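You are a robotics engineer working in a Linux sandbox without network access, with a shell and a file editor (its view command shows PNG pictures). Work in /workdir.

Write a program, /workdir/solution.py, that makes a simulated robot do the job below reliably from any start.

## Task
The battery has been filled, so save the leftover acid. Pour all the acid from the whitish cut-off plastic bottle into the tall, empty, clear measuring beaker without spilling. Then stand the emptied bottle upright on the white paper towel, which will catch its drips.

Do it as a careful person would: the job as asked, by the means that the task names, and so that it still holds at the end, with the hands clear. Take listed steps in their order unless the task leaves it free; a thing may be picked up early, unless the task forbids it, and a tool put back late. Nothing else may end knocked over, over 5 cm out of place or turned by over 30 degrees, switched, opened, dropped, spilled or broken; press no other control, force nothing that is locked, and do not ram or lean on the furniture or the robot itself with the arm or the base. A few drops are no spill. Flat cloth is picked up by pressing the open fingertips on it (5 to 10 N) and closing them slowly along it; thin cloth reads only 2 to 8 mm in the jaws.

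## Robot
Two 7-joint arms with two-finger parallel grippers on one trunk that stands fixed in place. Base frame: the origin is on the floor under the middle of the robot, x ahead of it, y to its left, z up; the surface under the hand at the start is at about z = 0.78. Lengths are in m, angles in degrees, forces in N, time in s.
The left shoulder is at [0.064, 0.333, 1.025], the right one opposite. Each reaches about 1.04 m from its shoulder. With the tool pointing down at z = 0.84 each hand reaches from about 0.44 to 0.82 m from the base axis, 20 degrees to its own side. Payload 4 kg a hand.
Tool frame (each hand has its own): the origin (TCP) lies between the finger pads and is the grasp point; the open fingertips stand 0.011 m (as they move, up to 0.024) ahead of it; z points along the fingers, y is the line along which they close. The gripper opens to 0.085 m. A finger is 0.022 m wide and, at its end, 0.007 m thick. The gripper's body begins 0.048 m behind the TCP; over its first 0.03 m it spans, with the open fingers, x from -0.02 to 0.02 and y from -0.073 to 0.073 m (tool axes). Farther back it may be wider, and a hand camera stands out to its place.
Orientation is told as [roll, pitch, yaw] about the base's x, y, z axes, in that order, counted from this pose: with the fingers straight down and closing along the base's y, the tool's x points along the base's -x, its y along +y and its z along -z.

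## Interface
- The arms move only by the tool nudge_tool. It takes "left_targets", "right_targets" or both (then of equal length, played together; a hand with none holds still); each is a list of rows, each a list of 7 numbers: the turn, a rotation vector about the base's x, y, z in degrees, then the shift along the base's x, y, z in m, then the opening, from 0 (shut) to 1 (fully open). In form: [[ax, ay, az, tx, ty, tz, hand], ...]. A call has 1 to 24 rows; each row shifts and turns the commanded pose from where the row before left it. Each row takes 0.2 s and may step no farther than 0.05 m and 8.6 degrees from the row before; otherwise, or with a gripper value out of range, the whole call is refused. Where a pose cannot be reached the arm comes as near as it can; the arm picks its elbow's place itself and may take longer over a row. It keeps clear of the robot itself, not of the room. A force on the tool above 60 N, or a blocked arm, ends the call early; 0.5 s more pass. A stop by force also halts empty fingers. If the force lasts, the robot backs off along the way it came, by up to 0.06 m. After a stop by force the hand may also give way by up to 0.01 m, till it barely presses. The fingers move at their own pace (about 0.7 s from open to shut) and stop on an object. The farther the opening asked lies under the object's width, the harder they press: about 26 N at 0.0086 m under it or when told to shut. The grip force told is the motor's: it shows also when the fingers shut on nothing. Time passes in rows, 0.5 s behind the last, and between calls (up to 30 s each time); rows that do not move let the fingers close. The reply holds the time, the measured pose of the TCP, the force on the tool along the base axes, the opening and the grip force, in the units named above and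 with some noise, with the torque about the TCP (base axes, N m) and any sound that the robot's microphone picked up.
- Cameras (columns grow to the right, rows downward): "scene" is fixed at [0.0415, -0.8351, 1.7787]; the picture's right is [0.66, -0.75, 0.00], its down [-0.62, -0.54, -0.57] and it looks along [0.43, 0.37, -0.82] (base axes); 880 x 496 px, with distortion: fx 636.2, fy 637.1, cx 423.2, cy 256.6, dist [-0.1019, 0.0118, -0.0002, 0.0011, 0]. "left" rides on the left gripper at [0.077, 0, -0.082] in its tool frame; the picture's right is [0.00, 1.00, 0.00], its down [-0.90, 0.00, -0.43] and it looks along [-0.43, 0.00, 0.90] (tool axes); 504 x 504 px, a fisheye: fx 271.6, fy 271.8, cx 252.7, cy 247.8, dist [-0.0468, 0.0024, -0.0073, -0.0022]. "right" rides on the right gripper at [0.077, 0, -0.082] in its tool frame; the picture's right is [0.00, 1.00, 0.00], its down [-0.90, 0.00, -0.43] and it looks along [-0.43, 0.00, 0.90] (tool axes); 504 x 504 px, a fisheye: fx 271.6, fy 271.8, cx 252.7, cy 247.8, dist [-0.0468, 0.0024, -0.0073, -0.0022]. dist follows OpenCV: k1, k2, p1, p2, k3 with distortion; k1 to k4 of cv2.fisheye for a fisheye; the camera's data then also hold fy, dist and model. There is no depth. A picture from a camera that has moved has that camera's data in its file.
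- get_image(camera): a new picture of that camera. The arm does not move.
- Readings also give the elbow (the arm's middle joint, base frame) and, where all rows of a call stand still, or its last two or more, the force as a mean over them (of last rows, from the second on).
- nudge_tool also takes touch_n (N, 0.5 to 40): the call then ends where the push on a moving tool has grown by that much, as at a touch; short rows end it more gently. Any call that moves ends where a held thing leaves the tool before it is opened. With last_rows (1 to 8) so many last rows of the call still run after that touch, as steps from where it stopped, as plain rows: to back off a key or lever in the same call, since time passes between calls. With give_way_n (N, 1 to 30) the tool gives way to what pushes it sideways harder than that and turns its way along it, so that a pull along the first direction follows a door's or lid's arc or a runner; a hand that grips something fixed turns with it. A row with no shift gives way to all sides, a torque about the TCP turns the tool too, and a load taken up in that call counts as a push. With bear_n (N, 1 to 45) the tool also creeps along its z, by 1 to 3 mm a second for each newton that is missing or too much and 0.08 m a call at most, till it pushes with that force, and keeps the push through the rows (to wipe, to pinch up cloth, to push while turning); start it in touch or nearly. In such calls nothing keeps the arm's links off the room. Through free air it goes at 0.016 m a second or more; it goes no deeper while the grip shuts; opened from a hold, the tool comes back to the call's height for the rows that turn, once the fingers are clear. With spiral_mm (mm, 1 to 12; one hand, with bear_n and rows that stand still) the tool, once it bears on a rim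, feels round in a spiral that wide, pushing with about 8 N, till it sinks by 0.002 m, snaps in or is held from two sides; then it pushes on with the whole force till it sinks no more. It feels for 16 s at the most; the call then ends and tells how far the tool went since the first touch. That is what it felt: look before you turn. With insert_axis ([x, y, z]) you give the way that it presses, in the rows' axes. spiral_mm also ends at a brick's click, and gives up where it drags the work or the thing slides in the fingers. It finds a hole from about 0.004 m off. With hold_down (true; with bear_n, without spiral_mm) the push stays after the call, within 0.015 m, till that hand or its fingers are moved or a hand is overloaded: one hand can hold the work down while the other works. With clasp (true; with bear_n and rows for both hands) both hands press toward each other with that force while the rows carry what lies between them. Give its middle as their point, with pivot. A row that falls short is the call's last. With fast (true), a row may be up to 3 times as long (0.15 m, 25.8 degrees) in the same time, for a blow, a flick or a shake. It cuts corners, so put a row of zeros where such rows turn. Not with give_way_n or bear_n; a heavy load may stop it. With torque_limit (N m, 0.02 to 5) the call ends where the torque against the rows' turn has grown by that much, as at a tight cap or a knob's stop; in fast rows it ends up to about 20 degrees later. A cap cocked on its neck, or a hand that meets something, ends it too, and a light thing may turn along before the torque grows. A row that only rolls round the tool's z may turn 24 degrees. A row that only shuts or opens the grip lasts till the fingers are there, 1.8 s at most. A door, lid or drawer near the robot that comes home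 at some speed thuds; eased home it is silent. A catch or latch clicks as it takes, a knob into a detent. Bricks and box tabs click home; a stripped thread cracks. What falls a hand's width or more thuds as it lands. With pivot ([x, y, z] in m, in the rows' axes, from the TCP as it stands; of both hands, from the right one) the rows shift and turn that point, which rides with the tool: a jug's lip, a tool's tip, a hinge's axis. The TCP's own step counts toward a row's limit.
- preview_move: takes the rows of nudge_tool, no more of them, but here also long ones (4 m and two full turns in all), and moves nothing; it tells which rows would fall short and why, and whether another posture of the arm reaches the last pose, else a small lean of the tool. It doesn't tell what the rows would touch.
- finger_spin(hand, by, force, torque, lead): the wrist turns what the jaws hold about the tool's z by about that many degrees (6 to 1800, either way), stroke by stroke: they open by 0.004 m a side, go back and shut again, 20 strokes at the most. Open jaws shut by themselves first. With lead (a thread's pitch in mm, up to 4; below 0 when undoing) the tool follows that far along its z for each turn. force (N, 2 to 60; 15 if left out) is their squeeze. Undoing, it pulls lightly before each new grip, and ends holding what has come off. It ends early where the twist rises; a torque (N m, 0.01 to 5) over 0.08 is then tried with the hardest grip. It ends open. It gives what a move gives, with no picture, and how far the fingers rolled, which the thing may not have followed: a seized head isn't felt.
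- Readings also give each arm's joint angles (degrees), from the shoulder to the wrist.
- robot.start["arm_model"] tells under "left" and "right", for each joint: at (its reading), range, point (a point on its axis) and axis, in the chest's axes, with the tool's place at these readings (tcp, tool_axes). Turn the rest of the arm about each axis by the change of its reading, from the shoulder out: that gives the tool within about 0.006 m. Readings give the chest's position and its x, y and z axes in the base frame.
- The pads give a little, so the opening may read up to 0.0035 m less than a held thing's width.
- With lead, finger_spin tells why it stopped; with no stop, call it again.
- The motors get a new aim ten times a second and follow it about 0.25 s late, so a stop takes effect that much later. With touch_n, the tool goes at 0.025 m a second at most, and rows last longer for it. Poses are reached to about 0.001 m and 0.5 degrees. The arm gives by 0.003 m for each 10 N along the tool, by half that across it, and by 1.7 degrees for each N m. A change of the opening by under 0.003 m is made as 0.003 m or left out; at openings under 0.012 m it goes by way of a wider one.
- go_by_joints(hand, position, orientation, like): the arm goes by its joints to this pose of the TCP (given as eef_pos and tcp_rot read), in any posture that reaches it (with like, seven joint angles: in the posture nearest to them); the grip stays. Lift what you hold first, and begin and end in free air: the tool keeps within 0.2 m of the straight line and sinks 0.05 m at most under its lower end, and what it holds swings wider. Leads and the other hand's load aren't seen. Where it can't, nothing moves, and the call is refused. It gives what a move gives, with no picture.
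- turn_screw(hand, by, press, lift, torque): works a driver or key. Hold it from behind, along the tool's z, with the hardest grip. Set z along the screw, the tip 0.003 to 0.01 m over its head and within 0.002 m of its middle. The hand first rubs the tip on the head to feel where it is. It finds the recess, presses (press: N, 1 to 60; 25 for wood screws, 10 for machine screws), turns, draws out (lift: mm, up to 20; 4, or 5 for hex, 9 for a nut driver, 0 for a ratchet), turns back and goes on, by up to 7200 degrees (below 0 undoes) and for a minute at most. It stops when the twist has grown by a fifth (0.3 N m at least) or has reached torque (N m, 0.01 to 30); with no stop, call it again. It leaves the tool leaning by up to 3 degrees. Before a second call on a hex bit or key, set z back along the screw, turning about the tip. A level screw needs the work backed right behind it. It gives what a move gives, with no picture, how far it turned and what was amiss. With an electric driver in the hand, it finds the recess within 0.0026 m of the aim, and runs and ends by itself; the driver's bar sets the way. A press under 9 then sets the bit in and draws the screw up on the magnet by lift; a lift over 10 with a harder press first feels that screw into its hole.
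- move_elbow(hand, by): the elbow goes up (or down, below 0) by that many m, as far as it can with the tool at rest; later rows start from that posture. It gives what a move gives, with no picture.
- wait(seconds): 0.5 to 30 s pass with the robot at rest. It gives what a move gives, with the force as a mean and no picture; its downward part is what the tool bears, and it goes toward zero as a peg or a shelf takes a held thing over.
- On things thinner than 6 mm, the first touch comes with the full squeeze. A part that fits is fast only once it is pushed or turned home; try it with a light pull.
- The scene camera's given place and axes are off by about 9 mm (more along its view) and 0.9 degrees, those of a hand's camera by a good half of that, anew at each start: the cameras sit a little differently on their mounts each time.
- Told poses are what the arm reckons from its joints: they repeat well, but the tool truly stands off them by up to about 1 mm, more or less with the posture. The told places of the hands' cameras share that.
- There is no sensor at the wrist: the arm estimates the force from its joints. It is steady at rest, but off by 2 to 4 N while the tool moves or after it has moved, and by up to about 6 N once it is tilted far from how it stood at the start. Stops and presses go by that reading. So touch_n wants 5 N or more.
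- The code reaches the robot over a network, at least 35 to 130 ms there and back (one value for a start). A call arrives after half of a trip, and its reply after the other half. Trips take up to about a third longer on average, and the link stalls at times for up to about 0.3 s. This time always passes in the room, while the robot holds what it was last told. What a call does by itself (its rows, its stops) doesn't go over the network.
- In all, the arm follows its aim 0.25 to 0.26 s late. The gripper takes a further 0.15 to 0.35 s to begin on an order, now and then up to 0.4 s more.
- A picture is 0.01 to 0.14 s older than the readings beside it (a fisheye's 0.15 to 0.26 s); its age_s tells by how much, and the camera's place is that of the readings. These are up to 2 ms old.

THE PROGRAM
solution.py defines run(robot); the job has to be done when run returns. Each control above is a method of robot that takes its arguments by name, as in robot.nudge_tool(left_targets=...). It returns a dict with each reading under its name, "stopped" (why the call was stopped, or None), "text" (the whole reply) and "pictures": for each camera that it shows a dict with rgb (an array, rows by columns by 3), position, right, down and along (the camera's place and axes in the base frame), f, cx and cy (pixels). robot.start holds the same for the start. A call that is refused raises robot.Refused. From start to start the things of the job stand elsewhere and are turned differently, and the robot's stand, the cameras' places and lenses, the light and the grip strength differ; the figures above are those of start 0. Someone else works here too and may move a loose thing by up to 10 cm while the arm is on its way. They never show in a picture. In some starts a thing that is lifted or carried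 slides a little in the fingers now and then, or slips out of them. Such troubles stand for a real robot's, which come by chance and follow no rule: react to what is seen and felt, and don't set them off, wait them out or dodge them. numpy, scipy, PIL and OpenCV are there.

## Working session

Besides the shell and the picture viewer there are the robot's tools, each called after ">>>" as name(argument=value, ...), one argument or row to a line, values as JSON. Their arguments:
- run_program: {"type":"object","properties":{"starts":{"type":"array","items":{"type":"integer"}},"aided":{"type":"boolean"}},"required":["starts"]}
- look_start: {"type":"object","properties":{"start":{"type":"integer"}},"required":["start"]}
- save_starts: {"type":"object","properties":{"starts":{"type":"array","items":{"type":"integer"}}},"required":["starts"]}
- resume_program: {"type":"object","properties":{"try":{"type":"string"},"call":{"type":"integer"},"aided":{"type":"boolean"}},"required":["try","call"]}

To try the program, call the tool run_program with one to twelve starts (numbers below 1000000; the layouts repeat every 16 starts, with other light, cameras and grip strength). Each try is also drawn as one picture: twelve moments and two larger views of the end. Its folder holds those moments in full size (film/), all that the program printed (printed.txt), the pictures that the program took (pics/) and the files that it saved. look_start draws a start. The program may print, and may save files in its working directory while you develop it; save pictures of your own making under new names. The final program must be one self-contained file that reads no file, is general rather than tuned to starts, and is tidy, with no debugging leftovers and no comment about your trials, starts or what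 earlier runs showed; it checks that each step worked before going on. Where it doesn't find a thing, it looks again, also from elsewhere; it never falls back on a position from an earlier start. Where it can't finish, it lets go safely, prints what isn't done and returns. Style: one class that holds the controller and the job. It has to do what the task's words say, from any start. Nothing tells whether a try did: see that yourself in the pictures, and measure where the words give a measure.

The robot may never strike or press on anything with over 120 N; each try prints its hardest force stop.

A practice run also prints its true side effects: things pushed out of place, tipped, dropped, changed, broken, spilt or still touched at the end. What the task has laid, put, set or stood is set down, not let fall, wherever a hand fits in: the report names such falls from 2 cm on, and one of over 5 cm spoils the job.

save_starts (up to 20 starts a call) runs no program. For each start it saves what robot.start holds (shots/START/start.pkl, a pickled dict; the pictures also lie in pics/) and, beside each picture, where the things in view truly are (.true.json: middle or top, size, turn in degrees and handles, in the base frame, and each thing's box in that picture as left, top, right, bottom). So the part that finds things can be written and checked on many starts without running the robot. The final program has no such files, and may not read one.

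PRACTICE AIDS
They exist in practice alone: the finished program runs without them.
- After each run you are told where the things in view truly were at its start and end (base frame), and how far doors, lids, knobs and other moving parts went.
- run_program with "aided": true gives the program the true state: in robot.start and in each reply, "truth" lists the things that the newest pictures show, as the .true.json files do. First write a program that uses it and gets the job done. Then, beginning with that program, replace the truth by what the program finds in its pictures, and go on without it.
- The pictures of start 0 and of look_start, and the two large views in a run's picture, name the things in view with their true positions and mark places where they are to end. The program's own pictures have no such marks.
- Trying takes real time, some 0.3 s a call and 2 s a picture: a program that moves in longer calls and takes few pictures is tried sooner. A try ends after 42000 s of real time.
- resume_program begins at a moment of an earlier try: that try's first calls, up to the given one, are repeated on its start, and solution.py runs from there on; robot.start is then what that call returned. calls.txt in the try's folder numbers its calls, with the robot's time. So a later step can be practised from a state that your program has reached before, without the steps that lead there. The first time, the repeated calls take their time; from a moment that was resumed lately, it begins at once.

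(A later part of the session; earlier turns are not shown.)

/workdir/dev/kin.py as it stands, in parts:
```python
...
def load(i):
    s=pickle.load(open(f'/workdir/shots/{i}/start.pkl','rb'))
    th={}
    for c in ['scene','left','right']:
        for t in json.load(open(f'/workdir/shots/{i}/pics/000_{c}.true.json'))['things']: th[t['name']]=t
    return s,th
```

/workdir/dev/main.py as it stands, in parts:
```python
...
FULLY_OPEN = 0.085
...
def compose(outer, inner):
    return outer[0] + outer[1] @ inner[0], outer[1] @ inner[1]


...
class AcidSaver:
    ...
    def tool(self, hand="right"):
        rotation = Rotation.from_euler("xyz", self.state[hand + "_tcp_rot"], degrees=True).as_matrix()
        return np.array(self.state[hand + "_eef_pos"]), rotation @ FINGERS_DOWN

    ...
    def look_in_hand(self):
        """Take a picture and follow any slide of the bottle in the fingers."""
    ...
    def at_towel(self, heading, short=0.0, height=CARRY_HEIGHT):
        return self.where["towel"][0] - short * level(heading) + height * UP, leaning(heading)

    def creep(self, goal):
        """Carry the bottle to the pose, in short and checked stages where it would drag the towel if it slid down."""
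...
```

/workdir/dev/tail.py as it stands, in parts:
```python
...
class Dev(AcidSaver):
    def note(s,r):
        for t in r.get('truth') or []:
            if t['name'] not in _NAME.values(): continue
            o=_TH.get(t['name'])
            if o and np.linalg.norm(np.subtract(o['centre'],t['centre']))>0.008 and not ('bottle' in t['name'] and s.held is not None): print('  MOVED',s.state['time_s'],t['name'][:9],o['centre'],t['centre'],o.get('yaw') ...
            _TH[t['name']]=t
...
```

```bash
cd /workdir/dev; sed -n 420,905p main.py
```

```text
        axes = Rotation.from_matrix(np.column_stack([picture["right"], picture["down"], picture["along"]]))
        view = SimpleNamespace(gray=gray, lens=lens, seen=seen, edges=edge_field(gray, seen), focal=focal,
                               centre=centre, dist=np.array(picture["dist"]),
                               told=(np.array(picture["position"]), axes.as_matrix()))
        view.origin, view.axes = compose(view.told, self.mount)
        return view

    def look(self):
        return self.view_of(self.robot.get_image(camera="right")["pictures"]["right"])

    def calibrate(self, views):
        """Find how the camera really sits on the open hand, and the bench's height.

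        The pads in the picture tell the camera's place; corners seen in several views tell how it is turned.
        """
        origin, axes = compose(invert(self.tool()), views[-1].told)
        riding = [altered(close_up(view, 1.2), origin=origin, axes=axes) for view in views]
        (pads, _), score = fit("pads", riding, (np.zeros(3), np.eye(3)), (0.014, 0.012, 0.016, 0, 0, 0), 29)
        pairs = shared_corners(views)

        def misses(twist):
            self.mount = -origin @ axes - turn(twist) @ ((pads - origin) @ axes), turn(twist)
            for view in views:
                view.origin, view.axes = compose(view.told, self.mount)
            return np.concatenate([ray_miss(*pair) for pair in pairs] + [40 * twist])

        twist = np.zeros(3)
        for tolerance in (2.0, 0.7, 0.3):
            twist = least_squares(misses, twist, loss="cauchy", f_scale=tolerance, x_scale=0.01).x
        if np.sum(np.abs(misses(twist)) < 0.5) < 60 or score < 0.35:
            raise Trouble("the pictures don't show how the camera sits")

        heights = []
        for first, second, first_rays, second_rays in pairs:
            a, b = first_rays @ first.axes.T, second_rays @ second.axes.T
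            normal = np.cross(a, b)
            parallax = (normal ** 2).sum(1)
            reach = (np.cross(second.origin - first.origin, b) * normal).sum(1) / np.maximum(parallax, 1e-9)
            heights.extend((first.origin[2] + reach * a[:, 2])[parallax > 0.02])
        for window in (0.025, 0.008):
            flat = [z for z in heights if abs(z - self.bench) < window]
            self.bench = np.median(flat) if len(flat) > 20 else self.bench

    def likely_places(self, name, views, centre, reach):
        """Poses at which the thing's top and foot outlines fit the views, laid flat at their heights, best."""
        thing, cell = THINGS[name], 0.0015
        x, y = np.meshgrid(*[np.arange(c - r - 0.07, c + r + 0.07, cell) for c, r in zip(centre, reach)])
        layers = [(thing.top, thing.height)] + [(thing.foot, 0.003)] * (name == "beaker")
        headings = np.arange(0, 180, thing.turn_step)
        scores = np.zeros((len(headings),) + x.shape, np.float32)
        for shape, height in layers:
            field = 0
            for view in views:
                pixels = project(view, np.dstack([x, y, np.full_like(x, self.bench + height)]))
                field = field + edge_field(sample(view.gray, pixels), sample(view.seen, pixels))
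            for score, heading in zip(scores, headings):
                loop = outline(shape, 240) @ leaning(heading).T
                half = int(np.abs(loop).max() / cell) + 2
                angle = 2 * np.arctan2(tangents(loop)[:, 1], tangents(loop)[:, 0])
                column, row = (np.round(loop[:, :2] / cell).astype(int) + half).T
                for channel, weights in enumerate((np.cos(angle), np.sin(angle))):
                    kernel = np.zeros((2 * half + 1,) * 2, np.float32)
                    np.add.at(kernel, (row, column), weights)
                    score += cv2.filter2D(field[..., channel], -1, kernel, borderType=cv2.BORDER_CONSTANT)
        best, places = scores.max(0), []
        best[(np.abs(x - centre[0]) > reach[0]) | (np.abs(y - centre[1]) > reach[1])] = -np.inf
        if name == "beaker" and self.held is None and "bottle" in self.where:
            best[np.hypot(x - self.where["bottle"][0][0], y - self.where["bottle"][0][1]) < 0.07] = -np.inf
        for _ in range(6):
            row, column = np.unravel_index(best.argmax(), best.shape)
            heading = headings[scores[:, row, column].argmax()]
            places.append((np.array([x[row, column], y[row, column], self.bench]), leaning(heading)))
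            best[np.hypot(x - x[row, column], y - y[row, column]) < 0.015] = -np.inf
        return places

    @staticmethod
    def whiteness(views, pose):
        """The share of a towel in this pose that is brighter than what lies around it."""
        rings = np.multiply.outer((0.3, 0.6, 0.88, 1.12), outline(THINGS["towel"].top, 64))
        shares = []
        for view in views:
            pixels = project(view, pose[0] + rings @ pose[1].T)
            gray, seen = sample(view.gray, pixels), sample(view.seen, pixels) > 0.99
            within, around = gray[:3][seen[:3]], gray[3][seen[3]]
            if len(within) >= 60 and len(around) >= 20:
                shares.append(np.mean(within > np.percentile(around, 75)))
        return np.mean(shares) if shares else 0

    def spot(self, name, views, anywhere=False):
        """Find a standing thing and note its pose. Tell how far that is from the last one, or None if unseen."""
        thing, before = THINGS[name], self.where.get(name)
        if anywhere:
            places = self.likely_places(name, views, (0.42, -0.42), (0.28, 0.5))
        else:
            places = [before] + self.likely_places(name, views, before[0][:2], (0.11, 0.11))

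        def shift(pose):
            return np.inf if before is None else np.linalg.norm((pose[0] - before[0])[:2])

        def margin(pose, score):
            if name == "towel" and self.whiteness(views, pose) < (0.94 if anywhere else 0.78):
                return -1
            return score - (thing.still if shift(pose) < 0.008 else thing.found)

        span = (0.008, 0.008, 0, 0, 0, 8 * (name != "beaker"))
        pose, score = max((fit(name, views, place, span) for place in places), key=lambda entry: margin(*entry))
        if name == "bottle":
            pose, score = fit(name, views, pose, (0.008, 0.003, 0.003, 0, 0, 2))
        if margin(pose, score) < 0:
            return None
        self.where[name] = np.r_[pose[0][:2], self.bench], leaning(heading_of(pose[1]))
        return shift(pose)

    def survey(self):
        """Look over the bench from several places until all three things are found."""
        self.go_home()
        views, missing = [], list(THINGS)
        for index in range(len(VIEWPOINTS)):
            if index:
                self.glide([self.viewpoint(index)], 0.22, 38)
            views.append(self.look())
            if index < 2:
                continue
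            if self.clear_strip is None:
                self.calibrate([self.view_of(self.robot.start["pictures"]["right"])] + views)
            for chosen in (views[-3:], views[-1:]):
                missing = [name for name in missing if self.spot(name, chosen, anywhere=True) is None]
            if not missing or (self.emptied and missing == ["beaker"]):
                xs = [pose[0][0] for pose in self.where.values()] + [self.where["towel"][0][0] - 0.06]
                self.clear_strip = self.clear_strip or (min(xs), max(xs) + 0.1)
                return
        raise Trouble("can't find the " + " or the ".join(missing))

    def look_in_hand(self):
        """Take a picture and follow any slide of the bottle in the fingers."""
        view = self.look()
        near, bottle = [close_up(view)], compose(self.tool(), self.held)
        on_bench = np.r_[self.tool()[0][:2], self.bench], leaning(self.jaw_heading())
        pose, score = fit("bottle", near, bottle, (0.004, 0, 0.004, 0, 3, 0))
        for guess, span in ((bottle, (0.024, 0, 0.024, 0, 20, 0)), (on_bench, (0.05, 0, 0.004, 0, 0, 0))):
            other, other_score = fit("bottle", near, guess, span, 21)
            if other_score > score + 0.07:
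                pose, score = other, other_score
        if score < 0.4:
            raise Trouble("the bottle is not seen in the fingers")
        distance, angle = apart(compose(pose, (LIP, np.eye(3))), compose(bottle, (LIP, np.eye(3))))
        if distance > 0.003 or angle > 2:
            self.held = compose(invert(self.tool()), pose)
        distance, angle = apart(invert(self.taken), invert(self.held))
        if distance > 0.018 or angle > 15:
            raise Trouble("the bottle has slid too far in the fingers")
        return view

    def keep_in(self, bottle):
        """Look at the bottle in the hand and, if it has slid, bring it back into the pose."""
        held = self.held
        view = self.look_in_hand()
        if self.held is not held:
            self.carry([bottle], 0.04, 10)
        return view

    def past_bottle(self, view):
        """The view without the part that the held bottle covers."""
        position, rotation = compose(self.tool(), self.held)
        shell = np.vstack([outline(THINGS["bottle"].top, 48, z) for z in (0, LIP[2])])
        hull = cv2.convexHull(project(view, position + shell @ rotation.T).astype(np.int32))
        seen = cv2.erode(cv2.fillConvexPoly(view.seen.copy(), hull, 0), np.ones((9, 9)))
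        return altered(view, seen=seen, edges=view.edges * seen[..., None])

    def stream_shows(self, view):
        """Whether the two banks of a stream show on the bottle's lower wall."""
        position, rotation = compose(self.tool(), self.held)
        half_length, half_width, squareness = THINGS["bottle"].top
        across = np.linspace(-0.75, 0.75, 40)
        wall = (half_length - 0.002) * (1 - np.abs(across) ** squareness) ** (1 / squareness)
        heights = np.linspace(0.04, 0.11, 20)
        lines = np.stack(np.broadcast_arrays(wall[:, None], half_width * across[:, None], heights), -1)
        support, _ = edge_support(close_up(view), position + lines @ rotation.T, rotation[:, 2])
        return min(support[across < 0].max(), support[across > 0].max()) > 0.5 * len(heights)

    def bottle_on_towel(self):
        position, rotation = compose(invert(self.where["towel"]), self.where["bottle"])
        foot = position + outline(THINGS["bottle"].foot, 32) @ rotation.T
        return np.all(np.abs(foot[:, :2]) < THINGS["towel"].top[:2])

    # ---- Taking the bottle

    @staticmethod
    def side_way(foot, heading):
        """Three poses to look from, then the grasp across the bottle's narrow width."""
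        rotation, grasp = aimed(heading, 15), foot - 0.012 * level(heading) + 0.062 * UP
        return [(foot - 0.06 * level(heading) + 0.2 * UP, aimed(heading, 50)),
                (grasp - 0.11 * rotation[:, 2], rotation), (grasp - 0.065 * level(heading), rotation),
                (grasp, rotation)]

    @staticmethod
    def top_way(foot, heading):
        """Two poses to look from, then the grasp just under the rim."""
        return [(foot + height * UP, aimed(heading, 90)) for height in (0.2, 0.15, 0.104)]

    def approach(self, way_to, heading):
        """Come up to the bottle, looking at each stop. Tell the grasp pose, or None if something has moved."""
        stop = 0
        while True:
            way = way_to(self.where["bottle"][0], heading)
            if stop == len(way) - 1:
                return way[-1]
            self.glide([way[stop]])
            view = self.look()
            shift = self.spot("bottle", [view])
            if shift is None:
                raise Trouble("the bottle is not where it was")
            twist = (heading_of(self.where["bottle"][1]) - heading + 90) % 180 - 90
            if stop == 0:
                self.spot("beaker", [view])
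            if shift > 0.008 or abs(twist) > 8 or self.clearance(way[stop:]) < 0.003:
                self.glide(way[stop::-1])
                return None
            heading += twist / 2
            stop += 1

    def grasp(self):
        """Close the fingers gently, then firmly, and check that they hold the bottle."""
        for width, rows in ((0.074, 1), (0.069, 1), (0.058, 3)):
            self.set_jaws(width, rows)
        if not self.gripping():
            raise Trouble("the fingers have not closed on the bottle")
        position, rotation = self.tool()
        foot, across, heading = self.where["bottle"][0], rotation[:, 1], self.jaw_heading()
        foot = foot - across * (across @ (foot - position))
        self.held = self.taken = compose(invert(self.tool()), (foot, leaning(heading)))
        self.look_in_hand()
        return foot, heading

    def set_down(self, foot, heading):
        """Lower the bottle until it stands, then open the fingers."""
        for _ in range(3):
            height = compose(self.tool(), self.held)[0][2] - foot[2]
            self.lower_to_touch(max(height, 0) + 0.008)
            if compose(self.tool(), self.held)[0][2] < foot[2] + 0.008:
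                self.where["bottle"] = foot, leaning(heading)
                self.held = None
                self.set_jaws(FULLY_OPEN)
                return
        raise Trouble("something keeps the bottle from coming down")

    def turn_bottle(self):
        """Take the bottle from above and stand it so that it can be taken from the side."""
        foot, heading = self.where["bottle"][0], heading_of(self.where["bottle"][1])
        to_towel = self.where["towel"][0] - foot
        plans = []
        for shift, first, last in itertools.product((0, 0.04, 0.08), (heading, heading - 180, heading + 180),
                                                    range(-115, -55, 10)):
            if abs(first + 90) > 110 or (shift and np.linalg.norm(to_towel) - shift < 0.13):
                continue
            offset = shift * to_towel / np.linalg.norm(to_towel)
            way = self.top_way(foot, first) + self.top_way(foot + offset, last)[::-1]
            way += self.side_way(foot + offset, last)
            plans.append(((first, last, offset), 100 * shift + 0.1 * abs(last + 85), way, []))
        choice = self.choose(plans)
        if choice is None:
            raise Trouble("no way to take the bottle")
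        first, last, offset = choice
        grasp = self.approach(self.top_way, first)
        if grasp is None:
            return
        self.glide([(grasp[0] + 0.036 * UP, grasp[1])])
        if self.lower_to_touch(0.036) < 0.03:
            raise Trouble("a finger has met the bottle's rim")
        foot, first = self.grasp()
        self.carry([(foot + 0.008 * UP, leaning(first))], 0.03)
        turned = foot + offset + 0.008 * UP, leaning(last)
        self.carry([turned], 0.05, 25)
        self.keep_in(turned)
        self.set_down(foot + offset, last)
        self.glide([(foot + offset + 0.2 * UP, self.tool()[1])], 0.08)
        if self.spot("bottle", [self.look()]) is None:
            raise Trouble("the bottle is not standing where it was put")

    def pick_up(self):
        for _ in range(7):
            foot, heading = self.where["bottle"][0], heading_of(self.where["bottle"][1])
            way = self.side_way(foot, heading)
            if not (-120 < heading < -45 and self.overhang(way) < 0.03 and self.choose([(True, 0, way, [])])):
                self.turn_bottle()
                continue
            grasp = self.approach(self.side_way, heading)
            if grasp is not None:
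                self.glide([grasp], 0.05)
                foot, heading = self.grasp()
                self.carry([(foot + CARRY_HEIGHT * UP, leaning(heading))], 0.04)
                self.look_in_hand()
                return
        raise Trouble("the bottle could not be taken")

    # ---- Pouring

    def at_beaker(self, heading, tilt, short=0.0, above=None):
        """The tilted bottle with its lip short of the beaker's middle and above its rim.

        Left to itself, the lip is as low as lets the bottle's wall pass over the rim.
        """
        if above is None:
            above = max(0, BEAKER_RADIUS / np.tan(np.radians(tilt))) + 0.01 / np.sin(np.radians(tilt))
        rotation = leaning(heading, tilt)
        lip = self.where["beaker"][0] - short * level(heading) + (THINGS["beaker"].height + above) * UP
        return lip - rotation @ LIP, rotation

    def far_aim(self, heading):
        return self.at_beaker(heading, 26, 0.125, 0.055)

    def near_aim(self, heading):
        return self.at_beaker(heading, FIRST_TILT, 0.065, 0.02)

    def before_beaker(self, heading):
        return self.where["beaker"][0] - 0.17 * level(heading) + CARRY_HEIGHT * UP, leaning(heading)

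    def go_to_beaker(self):
        """Carry the bottle to where the camera sees the beaker past it; tell the heading to pour along."""
        foot, rotation = compose(self.tool(), self.held)
        back, over = (foot - 0.08 * level(heading_of(rotation)), rotation), (foot + 0.14 * UP, rotation)
        plans = []
        for heading, (detour, cost) in itertools.product(range(-130, -55, 8), (([], 0), ([back], 5), ([over], 15))):
            way = detour + [self.far_aim(heading)]
            pour = [self.before_beaker(heading), self.near_aim(heading)]
            pour += [self.at_beaker(heading, tilt) for tilt in (FIRST_TILT, 70, LAST_TILT + 2)]
            plans.append(((heading, way), cost + 0.05 * abs(heading - heading_of(rotation)),
                          [self.holding_at(pose) for pose in way], [self.holding_at(pose) for pose in pour]))
        choice = self.choose(plans)
        if choice is None:
            raise Trouble("no way to bring the bottle to the beaker")
        self.carry(choice[1])
        return choice[0]

    def aim(self):
        """Bring the lip to the beaker in stages, checking at each that the beaker is there."""
        for _ in range(5):
            heading = self.go_to_beaker()
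            far = self.far_aim(heading)
            shift = self.spot("beaker", [self.past_bottle(self.look_in_hand())])
            if shift is not None and shift < 0.008:
                self.way_back = [far]
                self.carry([self.near_aim(heading)], 0.05, 10)
                shift = self.spot("beaker", [self.past_bottle(self.look_in_hand())])
                if shift is not None and shift < 0.008:
                    return heading
                self.leave_beaker()
            if shift is None:
                self.carry([self.at_beaker(heading, 26, 0.2, 0.03)])
                if self.spot("beaker", [self.past_bottle(self.look_in_hand())]) is None:
                    raise Trouble("the beaker is not where it was")
        raise Trouble("the beaker does not stay in its place")

    def leave_beaker(self):
        way, self.way_back = self.way_back[::-1], []
        if way:
            self.carry(way, 0.08, 18)

    def pour(self):
        heading = self.aim()
        self.way_back = [self.before_beaker(heading), self.near_aim(heading), self.at_beaker(heading, FIRST_TILT)]
        self.carry(self.way_back[-1:], 0.05, 10)
        stages = np.linspace(FIRST_TILT, LAST_TILT, 7)
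        for begin, end in zip(stages, stages[1:]):
            self.keep_in(self.way_back[-1])
            self.send([self.holding_at(self.at_beaker(heading, tilt)) for tilt in np.linspace(begin, end, 14)])
            self.way_back.append(self.at_beaker(heading, end))
            if apart(compose(self.tool(), self.held), self.way_back[-1])[0] > 0.008:
                raise Trouble("the arm can't follow the pour")
        for _ in range(4):
            self.state = self.robot.wait(seconds=3)
            held = self.held
            if not self.stream_shows(self.keep_in(self.way_back[-1])) and self.held is held:
                break
        else:
            raise Trouble("the acid has not all run out")
        self.emptied = True
        self.leave_beaker()

    # ---- Standing the bottle on the towel

    def at_towel(self, heading, short=0.0, height=CARRY_HEIGHT):
        return self.where["towel"][0] - short * level(heading) + height * UP, leaning(heading)

    def creep(self, goal):
        """Carry the bottle to the pose, in short and checked stages where it would drag the towel if it slid down."""
        begin = compose(self.tool(), self.held)
        length, done = apart(begin, goal)[0] + 1e-6, 0
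        while done < length:
            to_towel = (self.where["towel"][0] - compose(self.tool(), self.held)[0])[:2]
            done += max(np.linalg.norm(to_towel) - 0.13, 0) + 0.03
            stage = between(begin, goal, min(done / length, 1))
            self.carry([stage], 0.1, 22)
            view = self.keep_in(stage)
        return view

    def plan_to_towel(self):
        """The heading in which to stand the bottle, and the detour, if any, that takes it over the beaker."""
        foot, rotation = compose(self.tool(), self.held)
        plans = []
        for heading, rise in itertools.product(range(-110, -15, 10), (0, 0.15)):
            detour = [(foot + rise * UP, rotation), self.at_towel(heading, 0, rise)] if rise else []
            way = detour + [self.at_towel(heading), self.at_towel(heading, 0.08)]
            plans.append(((heading, detour), 50 * rise, [self.holding_at(pose) for pose in way], []))
        choice = self.choose(plans)
        if choice is None:
            raise Trouble("no way to bring the bottle to the towel")
        return choice

    def stand_on_towel(self):
        for _ in range(3):
            heading, detour = self.plan_to_towel()
            if detour:
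                self.carry(detour, 0.1, 22)
            shift = self.spot("towel", [self.creep(self.at_towel(heading))])
            if shift is None:
                shift = self.spot("towel", [self.creep(self.at_towel(heading, 0.08))])
            if shift is None or shift < 0.015:
                break
        if apart(compose(self.tool(), self.held), self.at_towel(heading))[0] > 0.005:
            self.creep(self.at_towel(heading))
        self.set_down(self.where["towel"][0], heading)

        position, rotation = self.tool()
        self.glide([(position - 0.08 * level(heading), rotation)], 0.06)
        self.glide([(self.where["bottle"][0] - 0.09 * level(heading) + 0.21 * UP, aimed(heading, 55))])
        views = [self.look()]
        if self.spot("bottle", views) is None or self.spot("towel", views) is None:
            raise Trouble("the bottle is not seen standing on the towel")

    # ---- The job

    def let_go(self):
        """Stand the bottle down if it is still held, and take the open hand clear."""
        if self.held is not None and self.gripping():
            self.leave_beaker()
            position, heading = compose(self.tool(), self.held)[0], self.jaw_heading()
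            foot = np.r_[position[:2], self.bench]
            way = [(foot + np.clip(position[2] - self.bench, 0, CARRY_HEIGHT) * UP, leaning(heading))]
            if self.clearance([self.holding_at(way[0])]) < 0.003 and position[2] > self.bench + CARRY_HEIGHT:
                foot = self.where["bottle"][0]
                way = [(np.r_[spot[:2], self.bench + height], leaning(heading))
                       for spot, height in ((position, 0.15), (foot, 0.15), (foot, CARRY_HEIGHT))]
            self.carry(way)
            self.set_down(foot, heading)
        self.held, self.way_back = None, []
        self.set_jaws(FULLY_OPEN)
        position, rotation = self.tool()
        if position[2] < self.bench + 0.22:
            position = position - 0.07 * rotation[:, 2]
            self.glide([(position, rotation)], 0.06)
            self.glide([(np.r_[position[:2], max(position[2], self.bench + 0.24)], rotation)])

    def attempt(self):
        self.survey()
        while not (self.emptied and self.bottle_on_towel()):
            was_emptied = self.emptied
            self.pick_up()
            if not self.emptied:
                self.pour()
            self.stand_on_towel()
            if was_emptied and not self.bottle_on_towel():
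                raise Trouble("the bottle stands off the towel")

    def run(self):
        steps = [self.park_left_arm]
        for _ in range(6):
            try:
                for step in steps:
                    step()
                self.attempt()
                print("Done: the acid is in the beaker and the bottle stands on the towel.")
                return
            except (Trouble, self.robot.Refused) as trouble:
                print("Starting over:", trouble)
                steps = [self.let_go]
        try:
            self.let_go()
        except (Trouble, self.robot.Refused) as trouble:
            print("The hand could not be cleared:", trouble)
        print("Not done:", "the bottle is not standing on the towel." if self.emptied else
              "the acid is not poured and the bottle is not on the towel.")


def run(robot):
    AcidSaver(robot).run()
```

```bash
cd /workdir/dev; cat tail.py mk.sh t2.py t15.py logm.py off.py; ls /workdir/runs | tail -30
```

```text
# ---- development logging (not part of the final program)
import pickle as _pk, inspect as _in, sys as _sys
_LOG=[]; _TH={}; _NAME={'bottle':'cut-off plastic bottle','beaker':'tall measuring beaker','towel':'white paper towel'}
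_fits=[]; _fit0=fit
def fit(name,views,pose,span,steps=9):
    r=_fit0(name,views,pose,span,steps); _fits.append(r); return r
class Dev(AcidSaver):
    def note(s,r):
        for t in r.get('truth') or []:
            if t['name'] not in _NAME.values(): continue
            o=_TH.get(t['name'])
            if o and np.linalg.norm(np.subtract(o['centre'],t['centre']))>0.008 and not ('bottle' in t['name'] and s.held is not None): print('  MOVED',s.state['time_s'],t['name'][:9],o['centre'],t['centre'],o.get('yaw'),t.get('yaw'))
            _TH[t['name']]=t
    def look(s):
        r=s.robot.get_image(camera='right'); s.note(r); p=r['pictures']['right']
        fr=[f.function for f in _in.stack()[1:6] if f.function not in('look_in_hand','attempt','run','_run')]
        _LOG.append(dict(tag='%s%d'%(fr[0][:8],len(_LOG)),cam='right',pic=p,truth=dict(_TH),mount=s.mount,bench=s.bench,where=dict(s.where),held=s.held,state={k:v for k,v in s.state.items() if k not in('pictures','truth')}))
        return s.view_of(p)
    def spot(s,name,views,anywhere=False):
        _fits.clear(); r=super().spot(name,views,anywhere); w=s.where.get(name); t=_TH.get(_NAME[name])
        ref=w[0] if w is not None else np.zeros(3)
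        near=max([sc for p,sc in _fits if np.linalg.norm(p[0]-ref)<0.012]+[0]); far=max([sc for p,sc in _fits if np.linalg.norm(p[0]-ref)>=0.012]+[0])
        e='' if t is None or w is None else ' e%.0f'%(1e3*np.linalg.norm(w[0][:2]-t['centre'][:2]))
        print('[%d %s %.2f/%.2f %s%s]'%(len(_LOG)-1,name[:3],near,far,'LOST' if r is None else 'd%.0f'%(r*1e3) if r<9 else '',e),end=' ')
        return r
    def look_in_hand(s):
        h=s.held; _fits.clear()
        try: return super().look_in_hand()
        finally:
            if s.held is not h: d=compose(invert(h),s.held); print('<%d SLID %.2f %s %.1f>'%(len(_LOG)-1,max(f[1] for f in _fits),np.round((d[0]+(d[1]-np.eye(3))@LIP/2)[[0,2]]*1e3,1),np.degrees(turn_between(np.eye(3),d[1]))[1]),end=' ')
            elif _fits[0][1]<0.5 or _fits[1][1]>_fits[0][1]+0.02: print('<%d %.2f/%.2f>'%(len(_LOG)-1,_fits[0][1],_fits[1][1]),end=' ')
    def choose(s,plans):
        c=super().choose(plans); print('plan',c if not isinstance(c,tuple) else [round(float(x)) if np.isscalar(x) else len(x) if isinstance(x,list) else round(float(np.linalg.norm(x)),2) for x in c],end=' '); return c
    def calibrate(s,views):
        super().calibrate(views); print('cal',np.round(s.mount[0]*1e3,1),round(s.bench,4),end=' ')
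    def stream_shows(s,v):
        r=super().stream_shows(v); print('stream',r,end=' '); return r
    def set_down(s,foot,heading):
        super().set_down(foot,heading); print('down z%.4f'%s.tool()[0][2],end=' ')
def run(robot):
    j=Dev(robot); j.note(robot.start)
    _LOG.append(dict(tag='start',cam='right',pic=robot.start['pictures']['right'],truth=dict(_TH),mount=j.mount,bench=j.bench,where={},held=None,state={k:v for k,v in j.state.items() if k not in('pictures','truth')}))
    try:
        j.run(); print('t',j.state['time_s'])
        if j.emptied and j.held is None:
            K=j.where['beaker'][0]; j.glide([(j.where['towel'][0]+0.3*UP,aimed(-90,65)),(K+[0.0,0.02,0.3],aimed(-95,65))]); j.look()
    finally: _pk.dump(_LOG,open('log.pkl','wb'))
cd /workdir; if [ "$1" = final ]; then cp dev/main.py solution.py; else cat dev/main.py dev/tail.py > solution.py; fi; python3 -c "import ast;ast.parse(open('/workdir/solution.py').read())"
from off import *
def loadlog(run): return [e for e in pickle.load(open(f'/workdir/runs/{run}/log.pkl','rb')) if e['cam']=='right']
def free(e): return e['state']['right_grip_width']>0.08
def errs(j,L):
    out=[]
    for e in L:
        if not free(e): continue
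        v=j.view_of(e['pic'])
        for n in NAME:
            tp=tpose(e,n); tp=(np.r_[tp[0][:2],j.bench],tp[1])
            p,s=fit(n,[v],tp,(0.01,0.01,0,0,0,4*(n!='beaker')))
            if s>{'bottle':.55,'towel':.7,'beaker':.42}[n]: out.append((p[0]-tp[0])[:2])
    out=np.array(out)*1e3; return 'n%d mean %s rms %.1f max %.1f'%(len(out),np.round(out.mean(0),1),np.sqrt((out**2).sum(1).mean()),np.linalg.norm(out,axis=1).max())
if __name__=='__main__':
  for run in ['005_start7','005_start13','007_start0','007_start9']:
    L=loadlog(run); F=[e for e in L if free(e)]
    for name,S in (('first4',F[:4]),('first7',F[:7]),('all',F)):
        j=job(); j.calibrate([j.view_of(e['pic']) for e in S])
        print(run,name,np.round(j.mount[0]*1e3,1),np.round(np.degrees(turn_between(np.eye(3),j.mount[1])),2),round(j.bench,4),errs(j,L[:12]))
from t2 import *
from t11 import dev
for r,idx in (('010_start17',[17,18,21]),('010_start26',[7,16,17,26,27])):
    L=loadlog(r); j=job()
    for i in idx:
        e=L[i]; j.mount=e['mount']; j.bench=e['bench']; j.state=e['state']; j.held=e['held']; v=j.view_of(e['pic']); near=[close_up(v)]; b=compose(j.tool(),j.held)
        ob=np.r_[j.tool()[0][:2],j.bench],leaning(j.jaw_heading()); t=time.time()
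        F=[fit('bottle',near,b,(0.004,0,0.004,0,3,0)),fit('bottle',near,b,(0.024,0,0.024,0,20,0),21),fit('bottle',near,ob,(0.05,0,0.004,0,0,0),21)]
        print(r,e['tag'],' | '.join('%.2f %s z%.3f'%(s,dev(p,b),p[0][2]) for p,s in F),e['truth'][NAME['bottle']]['centre'],round(time.time()-t,2))
import pickle,sys,numpy as np
from PIL import Image,ImageDraw
def sheet(items,out,n=5,scale=0.75,gamma=0.8):
    ims=[]
    for tag,rgb in items:
        i=Image.fromarray((255*(np.asarray(rgb)/255.)**gamma).astype('uint8')); i=i.resize((int(i.width*scale),int(i.height*scale)),Image.BICUBIC)
        ImageDraw.Draw(i).text((3,3),tag,fill=(255,255,0)); ims.append(i)
    w=max(i.width for i in ims);h=max(i.height for i in ims)
    M=Image.new('RGB',(w*n,h*((len(ims)+n-1)//n)))
    for j,i in enumerate(ims): M.paste(i,((j%n)*w,(j//n)*h))
    M.save(out)
if __name__=='__main__':
    L=pickle.load(open(f'/workdir/runs/{sys.argv[1]}/log.pkl','rb'))
    sheet([(e['tag']+' '+e['cam'],e['pic']['rgb']) for e in L if e['cam']!='scene'],'/workdir/pics/m1.png',6,0.62)
import pickle,sys,time,numpy as np
import main as M
from main import *
np.set_printoptions(precision=4,suppress=True,linewidth=170)
NAME={'bottle':'cut-off plastic bottle','beaker':'tall measuring beaker','towel':'white paper towel'}
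def job(i=0):
    return AcidSaver(SimpleNamespace(start=pickle.load(open(f'/workdir/shots/{i%16}/start.pkl','rb'))))
def tpose(e,n):
    t=e['truth'][NAME[n]]; return np.r_[t['centre'][:2],0.78],leaning((t.get('yaw') or 0)%180-180)
def margins(j,n,views,tp,anywhere=False):
    places=j.likely_places(n,views,(0.42,-0.42),(0.28,0.5)) if anywhere else [tp]+j.likely_places(n,views,tp[0][:2],(0.11,0.11))
    F=[fit(n,views,p,(0.008,0.008,0,0,0,8*(n!='beaker'))) for p in places]
    if n=='towel': F=[(p,s*j.looks_white(views,p)) for p,s in F]
    d=[np.linalg.norm(p[0]-tp[0]) for p,s in F]
    near=max([(s,x) for (p,s),x in zip(F,d) if x<0.012]+[(0,0)]); far=max([(s,x) for (p,s),x in zip(F,d) if x>=0.012]+[(0,0)])
    found=any(x<0.012 for x in d[(0 if anywhere else 1):])
    return '%s %.2f e%2.0f%s/%.2f@%3.0f'%(n[:3],near[0],near[1]*1e3,' ' if found else '!',far[0],far[1]*1e3)
if __name__=='__main__':
  for run in ['005_start7','005_start13']:
    L=[e for e in pickle.load(open(f'/workdir/runs/{run}/log.pkl','rb')) if e['cam']=='right']; j=job()
    V=[j.view_of(e['pic']) for e in L[:4]]; t=time.time(); j.calibrate(V); print(j.mount[0],j.bench,time.time()-t)
    j.where={n:tpose(L[3],n) for n in NAME}
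    print([margins(j,n,V[1:],tpose(L[3],n),True) for n in NAME],time.time()-t)
    for e in L:
        j.state=e['state']; v=j.view_of(e['pic']); j.where={n:tpose(e,n) for n in NAME}; t=time.time()
        if e['tag'] in('grasped','topgrasp'): j.held=compose(invert(j.tool()),tpose(e,'bottle')); j.sight_error=None
        if e['tag'] in('top2','back'): j.held=None
        if j.held is None: print('%8s'%e['tag'],' | '.join(margins(j,n,[v],tpose(e,n)) for n in NAME),round(time.time()-t,1))
        else:
            j.look=lambda:v; h=j.held; j.look_in_hand()
            print('%8s'%e['tag'],'slid' if j.held is not h else '','stream',j.stream_shows(v),margins(j,'beaker',[j.past_bottle(v)],tpose(e,'beaker')),margins(j,'towel',[v],tpose(e,'towel')))
002_start3
003_start3
004_start0
004_start1
004_start13
004_start7
005_start13
005_start7
006_start3
007_start0
007_start9
008_start18
008_start20
008_start22
008_start27
009_start27
010_start17
010_start19
010_start21
010_start23
010_start24
010_start26
010_start28
010_start29
010_start30
010_start31
011_start17
011_start21
011_start26
011_start9
```

```bash
cd /workdir/runs; ls 011_start9 011_start9/film; sed -n 55,80p 011_start9/calls.txt | cut -c1-260; cat 011_start9/printed.txt | head -40 | cut -c1-1500; echo; sed -n 40,70p 011_start21/calls.txt | cut -c1-260;  cat 011_start21/printed.txt | head -20 | cut -c1-1500
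```

```text
011_start9:
calls.txt
film
film.png
log.pkl
pics
printed.txt
solution.py

011_start9/film:
00_0s.png
01_22s.png
02_40s.png
03_58s.png
04_76s.png
05_99s.png
06_129s.png
07_164s.png
08_202s.png
09_240s.png
10_286s.png
11_325s.png
55 95.2 s get_image
56 99.0 s nudge_tool
57 99.1 s get_image
58 102.8 s nudge_tool
59 106.4 s wait
60 106.5 s get_image
61 108.4 s nudge_tool
62 112.1 s wait
63 112.2 s get_image
64 117.3 s nudge_tool
65 122.1 s nudge_tool
66 122.4 s preview_move
67 125.5 s nudge_tool
68 126.7 s nudge_tool
69 129.1 s nudge_tool
70 131.1 s nudge_tool
71 135.2 s go_by_joints
72 136.6 s nudge_tool
73 136.6 s get_image
74 139.5 s nudge_tool
75 139.5 s get_image
76 142.2 s nudge_tool
77 142.2 s get_image
78 151.2 s nudge_tool
79 151.2 s get_image
80 157.6 s nudge_tool
cal [ 4.2 -3.8  4.8] 0.7795 [3 bot 0.65/0.28  e3] [3 tow 0.91/0.45  e7] [3 bea 0.55/0.17  e4] plan [-40, -85, 0.0] [4 bot 0.85/0.38 d2 e2] [4 bea 0.47/0.23 d5 e2] [5 bot 0.73/0.37 d0 e2] <6 SLID 0.79 [-1.7 -4.6] -0.1> down z0.8872   MOVED 49.8 cut-off p [0.52, -0.339, 0.853] [0.52, -0.339, 0.843] 95.0 95.0
[8 bot 0.71/0.34 d2 e1] plan True [9 bot 0.87/0.37 d1 e2] [9 bea 0.46/0.21 d7 e8] [10 bot 0.76/0.38 d2 e1] [11 bot 0.65/0.36 d1 e1] plan [-98, 1] [14 bea 0.53/0.26 d2 e6] <15 SLID 0.84 [3.5 1.1] -3.5> [15 bea 0.49/0.25 d3 e8] <22 SLID 0.52 [1.1 3.1] -2.5> stream False stream False plan [-70, 0] Starting over: the bottle has left the fingers
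  MOVED 136.6 cut-off p [0.522, -0.561, 0.982] [0.48, -0.353, 0.827] -100.0 172.0
[26 bot 0.00/0.30 LOST e42] [26 tow 0.91/0.46 d0 e7] [26 bea 0.44/0.17 d6 e4] [26 bot 0.00/0.42 LOST e42] [27 bot 0.00/0.26 LOST e42] [27 bot 0.00/0.35 LOST e42] [28 bot 0.00/0.21 LOST e42] [28 bot 0.00/0.39 LOST e42] [29 bot 0.00/0.29 LOST e42] [29 bot 0.00/0.46 LOST e42] Starting over: can't find the bottle
[32 bot 0.00/0.30 LOST e42] [32 tow 0.91/0.45 d0 e7] [32 bea 0.44/0.16 d0 e4] [32 bot 0.00/0.41 LOST e42] [33 bot 0.00/0.24 LOST e42] [33 bot 0.00/0.34 LOST e42] [34 bot 0.00/0.21 LOST e42] [34 bot 0.00/0.38 LOST e42] [35 bot 0.00/0.29 LOST e42] [35 bot 0.00/0.45 LOST e42] Starting over: can't find the bottle
[38 bot 0.00/0.31 LOST e42] [38 tow 0.91/0.46 d0 e7] [38 bea 0.43/0.18 d0 e4] [38 bot 0.00/0.41 LOST e42] [39 bot 0.00/0.26 LOST e42] [39 bot 0.00/0.35 LOST e42] [40 bot 0.00/0.21 LOST e42] [40 bot 0.00/0.41 LOST e42] [41 bot 0.00/0.29 LOST e42] [41 bot 0.00/0.45 LOST e42] Starting over: can't find the bottle
[44 bot 0.00/0.30 LOST e42] [44 tow 0.91/0.46 d0 e7] [44 bea 0.43/0.16 d0 e4] [44 bot 0.00/0.42 LOST e42] [45 bot 0.00/0.25 LOST e42] [45 bot 0.00/0.34 LOST e42] [46 bot 0.00/0.20 LOST e42] [46 bot 0.00/0.39 LOST e42] [47 bot 0.00/0.32 LOST e42] [47 bot 0.00/0.45 LOST e42] Starting over: can't find the bottle
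[50 bot 0.00/0.30 LOST e42] [50 tow 0.87/0.46 d1 e8] [50 bea 0.43/0.18 d1 e3] [50 bot 0.00/0.43 LOST e42] [51 bot 0.00/0.24 LOST e42] [51 bot 0.00/0.35 LOST e42] [52 bot 0.00/0.21 LOST e42] [52 bot 0.00/0.40 LOST e42] [53 bot 0.00/0.31 LOST e42] [53 bot 0.00/0.45 LOST e42] Starting over: can't find the bottle
Not done: the bottle is not standing on the towel.
t 320.6

40 70.3 s nudge_tool
41 73.8 s wait
42 73.9 s get_image
43 75.9 s nudge_tool
44 79.5 s wait
45 79.5 s get_image
46 84.7 s nudge_tool
47 89.5 s nudge_tool
48 89.8 s preview_move
49 91.8 s nudge_tool
50 93.2 s nudge_tool
51 95.5 s nudge_tool
52 97.5 s nudge_tool
53 101.1 s go_by_joints
54 102.5 s nudge_tool
55 102.6 s get_image
56 105.4 s nudge_tool
57 105.5 s get_image
58 108.0 s nudge_tool
59 108.1 s get_image
60 117.5 s nudge_tool
61 117.5 s get_image
62 123.8 s nudge_tool
63 123.9 s get_image
64 130.4 s nudge_tool
65 130.5 s get_image
66 135.2 s nudge_tool
67 138.5 s go_by_joints
68 139.9 s nudge_tool
69 140.0 s get_image
70 142.8 s nudge_tool
cal [-4.1  2.2 -7.5] 0.7787 [3 bot 0.87/0.36  e0] [3 tow 0.74/0.48  e4] [3 bea 0.61/0.17  e0] plan True [4 bot 0.89/0.44 d1 e1] [4 bea 0.64/0.24 d1 e1] [5 bot 0.79/0.48 d0 e1] [6 bot 0.75/0.34 d1 e1] <8 SLID 0.78 [  2.5 -15.4] -1.0> plan [-106, 1] [9 bea 0.55/0.21 d0 e0] [10 bea 0.65/0.30 d2 e1] <17 SLID 0.60 [1.7 0.5] -2.2> stream False stream False plan [-70, 0] Starting over: the bottle has left the fingers
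  MOVED 102.5 cut-off p [0.34, -0.59, 0.979] [0.391, -0.495, 0.827] -107.0 20.0
[21 bot 0.00/0.32 LOST e49] [21 tow 0.73/0.48 d0 e4] [21 bea 0.39/0.17 d4 e2] [21 bot 0.00/0.43 LOST e49] [22 bot 0.00/0.29 LOST e49] [22 bot 0.00/0.45 LOST e49] [23 bot 0.00/0.24 LOST e49] [23 bot 0.00/0.53 LOST e49] [24 bot 0.00/0.27 LOST e49] [24 bot 0.00/0.46 LOST e49] Starting over: can't find the bottle
[27 bot 0.00/0.33 LOST e49] [27 tow 0.73/0.48 d0 e4] [27 bea 0.41/0.18 d0 e2] [27 bot 0.00/0.45 LOST e49] [28 bot 0.00/0.28 LOST e49] [28 bot 0.00/0.44 LOST e49] [29 bot 0.00/0.21 LOST e49] [29 bot 0.00/0.52 LOST e49] [30 bot 0.00/0.27 LOST e49] [30 bot 0.00/0.45 LOST e49] Starting over: can't find the bottle
[33 bot 0.00/0.33 LOST e49] [33 tow 0.73/0.48 d0 e4] [33 bea 0.40/0.17 d0 e2] [33 bot 0.00/0.44 LOST e49] [34 bot 0.00/0.26 LOST e49] [34 bot 0.00/0.46 LOST e49] [35 bot 0.00/0.21 LOST e49] [35 bot 0.00/0.52 LOST e49] [36 bot 0.00/0.27 LOST e49] [36 bot 0.00/0.46 LOST e49] Starting over: can't find the bottle
[39 bot 0.00/0.32 LOST e49] [39 tow 0.72/0.48 d0 e4] [39 bea 0.39/0.18 d1 e2] [39 bot 0.00/0.45 LOST e49] [40 bot 0.00/0.30 LOST e49] [40 bot 0.00/0.46 LOST e49] [41 bot 0.00/0.21 LOST e49] [41 bot 0.00/0.53 LOST e49] [42 bot 0.00/0.27 LOST e49] [42 bot 0.00/0.46 LOST e49] Starting over: can't find the bottle
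[45 bot 0.00/0.32 LOST e49] [45 tow 0.70/0.48 d0 e5] [45 bea 0.39/0.18 d0 e2] [45 bot 0.00/0.43 LOST e49] [46 bot 0.00/0.26 LOST e49] [46 bot 0.00/0.45 LOST e49] [47 bot 0.00/0.21 LOST e49] [47 bot 0.00/0.52 LOST e49] [48 bot 0.00/0.27 LOST e49] [48 bot 0.00/0.47 LOST e49] Starting over: can't find the bottle
Not done: the bottle is not standing on the towel.
t 284.6
```

```bash
cd /workdir/dev; cat > resume_tail.py <<'EOF'

def resumed(robot,run,idx,start):
    L=_pk.load(open(f'/workdir/runs/{run}/log.pkl','rb')); e=L[idx]
    s0=_pk.load(open(f'/workdir/shots/{start%16}/start.pkl','rb'))
    class R:
        def __getattr__(s,k): return getattr(robot,k)
    r=R(); r.start=dict(s0); j=Dev(r); j.state=robot.get_image(camera='right'); j.note(j.state)
    if 'right_eef_pos' not in j.state: j.state=robot.wait(seconds=0.5)
    j.mount,j.bench,j.where,j.held=e['mount'],e['bench'],dict(e['where']),e['held']; j.taken=j.held
    xs=[p[0][0] for p in j.where.values()]+[j.where['towel'][0][0]-0.06]; j.clear_strip=(min(xs),max(xs)+0.1)
    if j.held is not None: j.opening['right']=0.058/FULLY_OPEN
    return j
EOF
cat > exp1.py <<'EOF'

def run(robot):
    j=resumed(robot,'011_start21',18,21); j.emptied=True
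    print(j.state['text'][:600])
    try:
        j.look_in_hand()
        print('bottle',compose(j.tool(),j.held)[0],'beaker',j.where['beaker'][0],'towel',j.where['towel'][0])
        j.creep(j.at_towel(-70))
    except Trouble as t: print('TROUBLE',t)
    print(j.state['text'][:1200])
    for c in ('right','scene'):
        r=robot.get_image(camera=c); print([ (t['centre'],t.get('yaw')) for t in r.get('truth') or [] if 'bottle' in t['name']])
EOF
python3 - <<'EOF'
import pickle
L=pickle.load(open('/workdir/runs/011_start21/log.pkl','rb'))
for i,e in enumerate(L[:22]): print(i,e['tag'],e['state']['time_s'],e['held'] is not None,e['state']['right_grip_width'],e['state']['right_finger_force'])
EOF
cat main.py tail.py resume_tail.py exp1.py > ../solution.py
```

```text
0 start 0.0 False 0.0851 0.1
1 survey1 6.9 False 0.0851 0.0
2 survey2 9.8 False 0.0851 0.0
3 survey3 12.5 False 0.0851 0.1
4 approach4 21.5 False 0.0851 0.1
5 approach5 24.6 False 0.0851 0.1
6 approach6 26.9 False 0.0851 0.0
7 grasp7 34.2 True 0.068 19.6
8 pick_up8 36.2 True 0.0684 20.3
9 aim9 40.6 True 0.0684 19.7
10 aim10 43.8 True 0.0684 19.8
11 keep_in11 47.4 True 0.0684 19.6
12 keep_in12 51.2 True 0.068 20.0
13 keep_in13 55.0 True 0.068 20.2
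14 keep_in14 58.8 True 0.0684 20.1
15 keep_in15 62.7 True 0.0684 19.2
16 keep_in16 66.5 True 0.0684 19.1
17 keep_in17 73.8 True 0.0684 19.2
18 keep_in18 79.5 True 0.0684 19.1
19 survey19 102.5 False 0.0851 0.1
20 survey20 105.4 False 0.0851 0.0
21 survey21 108.0 False 0.0851 0.1
```

>>> resume_program(
  try="011_start21",
  call=48,
  aided=true,
)

```text
start 21: the program ran to its end; ended at 94 s after 6 calls; force stops 0; side effects: none; picture: runs/012_start21/film.png
truly, at the start (base frame, m): cut-off plastic bottle middle [0.362, -0.454, 0.843], turned 74.0 degrees; tall measuring beaker middle [0.33, -0.628, 0.84], turned -21.0 degrees; white paper towel middle [0.38, -0.18, 0.781], its own corners [[0.318, -0.115, 0.783], [0.318, -0.245, 0.784], [0.442, -0.245, 0.78], [0.442, -0.116, 0.782]], 100% lying open
truly, at the end (base frame, m): cut-off plastic bottle middle [0.368, -0.398, 0.843], turned 100.0 degrees; tall measuring beaker middle [0.33, -0.628, 0.84], turned -21.0 degrees; white paper towel middle [0.38, -0.18, 0.781], its own corners [[0.318, -0.115, 0.783], [0.318, -0.245, 0.784], [0.442, -0.245, 0.78], [0.442, -0.116, 0.782]], 100% lying open; blue and yellow business card middle [0.568, -0.298, 0.78], turned 1.0 degrees; white business card middle [0.568, -0.242, 0.78], turned 1.0 degrees; tarnished steel ruler middle [0.618, -0.55, 0.781], turned -91.0 degrees; open motorcycle battery middle [0.711, -0.202, 0.824], turned -91.0 degrees; wide syringe plunger middle [0.701, -0.509, 0.788], slid to -0.0 (shut 0.0, open 0.042); blue T-handle wrench middle [0.664, -0.167, 0.786], turned -114.0 degrees; bright steel ruler middle [0.698, -0.531, 0.78], turned 172.0 degrees; wide syringe middle [0.733, -0.511, 0.787],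 turned -4.0 degrees; red precision screwdriver middle [0.753, -0.47, 0.787], turned -158.0 degrees; red flux brush middle [0.651, 0.396, 0.793], turned -37.0 degrees; rubber cell cap middle [0.768, -0.365, 0.784], turned -90.0 degrees; wallet flap middle [0.636, 0.272, 0.795], turned to -0.0 degrees (shut 0.0, open 178.0); rubber cell cap middle [0.77, -0.351, 0.784], turned -90.0 degrees
truly, parts that move: wallet flap turns from 0 (shut) to 178 (open) degrees: -0 at the start, -0 to -0 on the way, -0 at the end; voltmeter clip jaw turns from 0 (shut) to 27 (open) degrees: -0 at the start, -0 to -0 on the way, -0 at the end; wide syringe plunger slides from 0 (shut) to 42 (open) mm: -0 at the start, -0 to -0 on the way, -0 at the end; tweezers arm turns from 0 (shut) to 5 (open) degrees: -0 at the start, -0 to -0 on the way, -0 at the end
time_s: 91.0
left_eef_pos: [0.5038, 0.3626, 1.1642]
left_tcp_rot: [-0.1, -0.2, 52.0]
left_contact_force: [-0.4, 0.0, -0.2]
left_mean force: [-0.23, -0.04, 0.02]
left_torque: [0.22, -0.01, 0.15]
left_grip_width: 0.0851
left_finger_force: 0.0
left_joint angles: [9.7, 18.8, 22.4, 62.9, -7.1, 99.4, 138.5]
left_elbow: [0.1969, 0.3129, 1.422]
right_eef_pos: [0.3801, -0.4504, 0.8731]
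right_tcp_rot: [-0.5, 71.8, 73.6]
right_contact_force: [0.0, -0.7, 0.5]
right_mean force: [-0.05, -0.75, 0.54]
right_torque: [-0.09, -0.01, -0.08]
right_grip_width: 0.0684
right_finger_force: 18.8
right_joint angles: [38
bottle [ 0.37593468 -0.46560027  0.79357615] beaker [ 0.32947948 -0.62905896  0.77874894] towel [ 0.37963333 -0.18379607  0.77874894]
TROUBLE the bottle has left the fingers
time_s: 93.6
left_eef_pos: [0.5039, 0.3625, 1.1641]
left_tcp_rot: [-0.1, -0.2, 52.0]
left_contact_force: [0.2, -0.1, -0.2]
left_torque: [0.19, 0.05, 0.24]
left_grip_width: 0.0851
left_finger_force: 0.0
left_joint angles: [9.7, 18.8, 22.4, 62.9, -7.1, 99.4, 138.5]
left_elbow: [0.1969, 0.3129, 1.422]
right_eef_pos: [0.3775, -0.3273, 0.8736]
right_tcp_rot: [-0.8, 71.8, 88.9]
right_contact_force: [-0.1, -1.5, -0.3]
right_torque: [-0.24, 0.13, -0.18]
right_grip_width: 0.0583
right_finger_force: 0.1
right_joint angles: [54.4, 55.3, 17.1, 108.7, 36.6, 75.8, -157.6]
right_elbow: [0.2661, -0.051, 1.2629]
right joints allow a turn about the tool's z of: [110.0, -360.0]
chest position: [-0.0, 0.0, 1.0248]
chest axes: [[1.0, 0.0, 0.0], [0.0, 1.0, 0.0], [0.0, 0.0, 1.0]]
stopped in row 8 (right hand): the held thing left the tool; the commanded pose is now the measured one
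[([0.368, -0.398, 0.843], 100.0)]
[([0.368, -0.398, 0.843], 100.0)]
```

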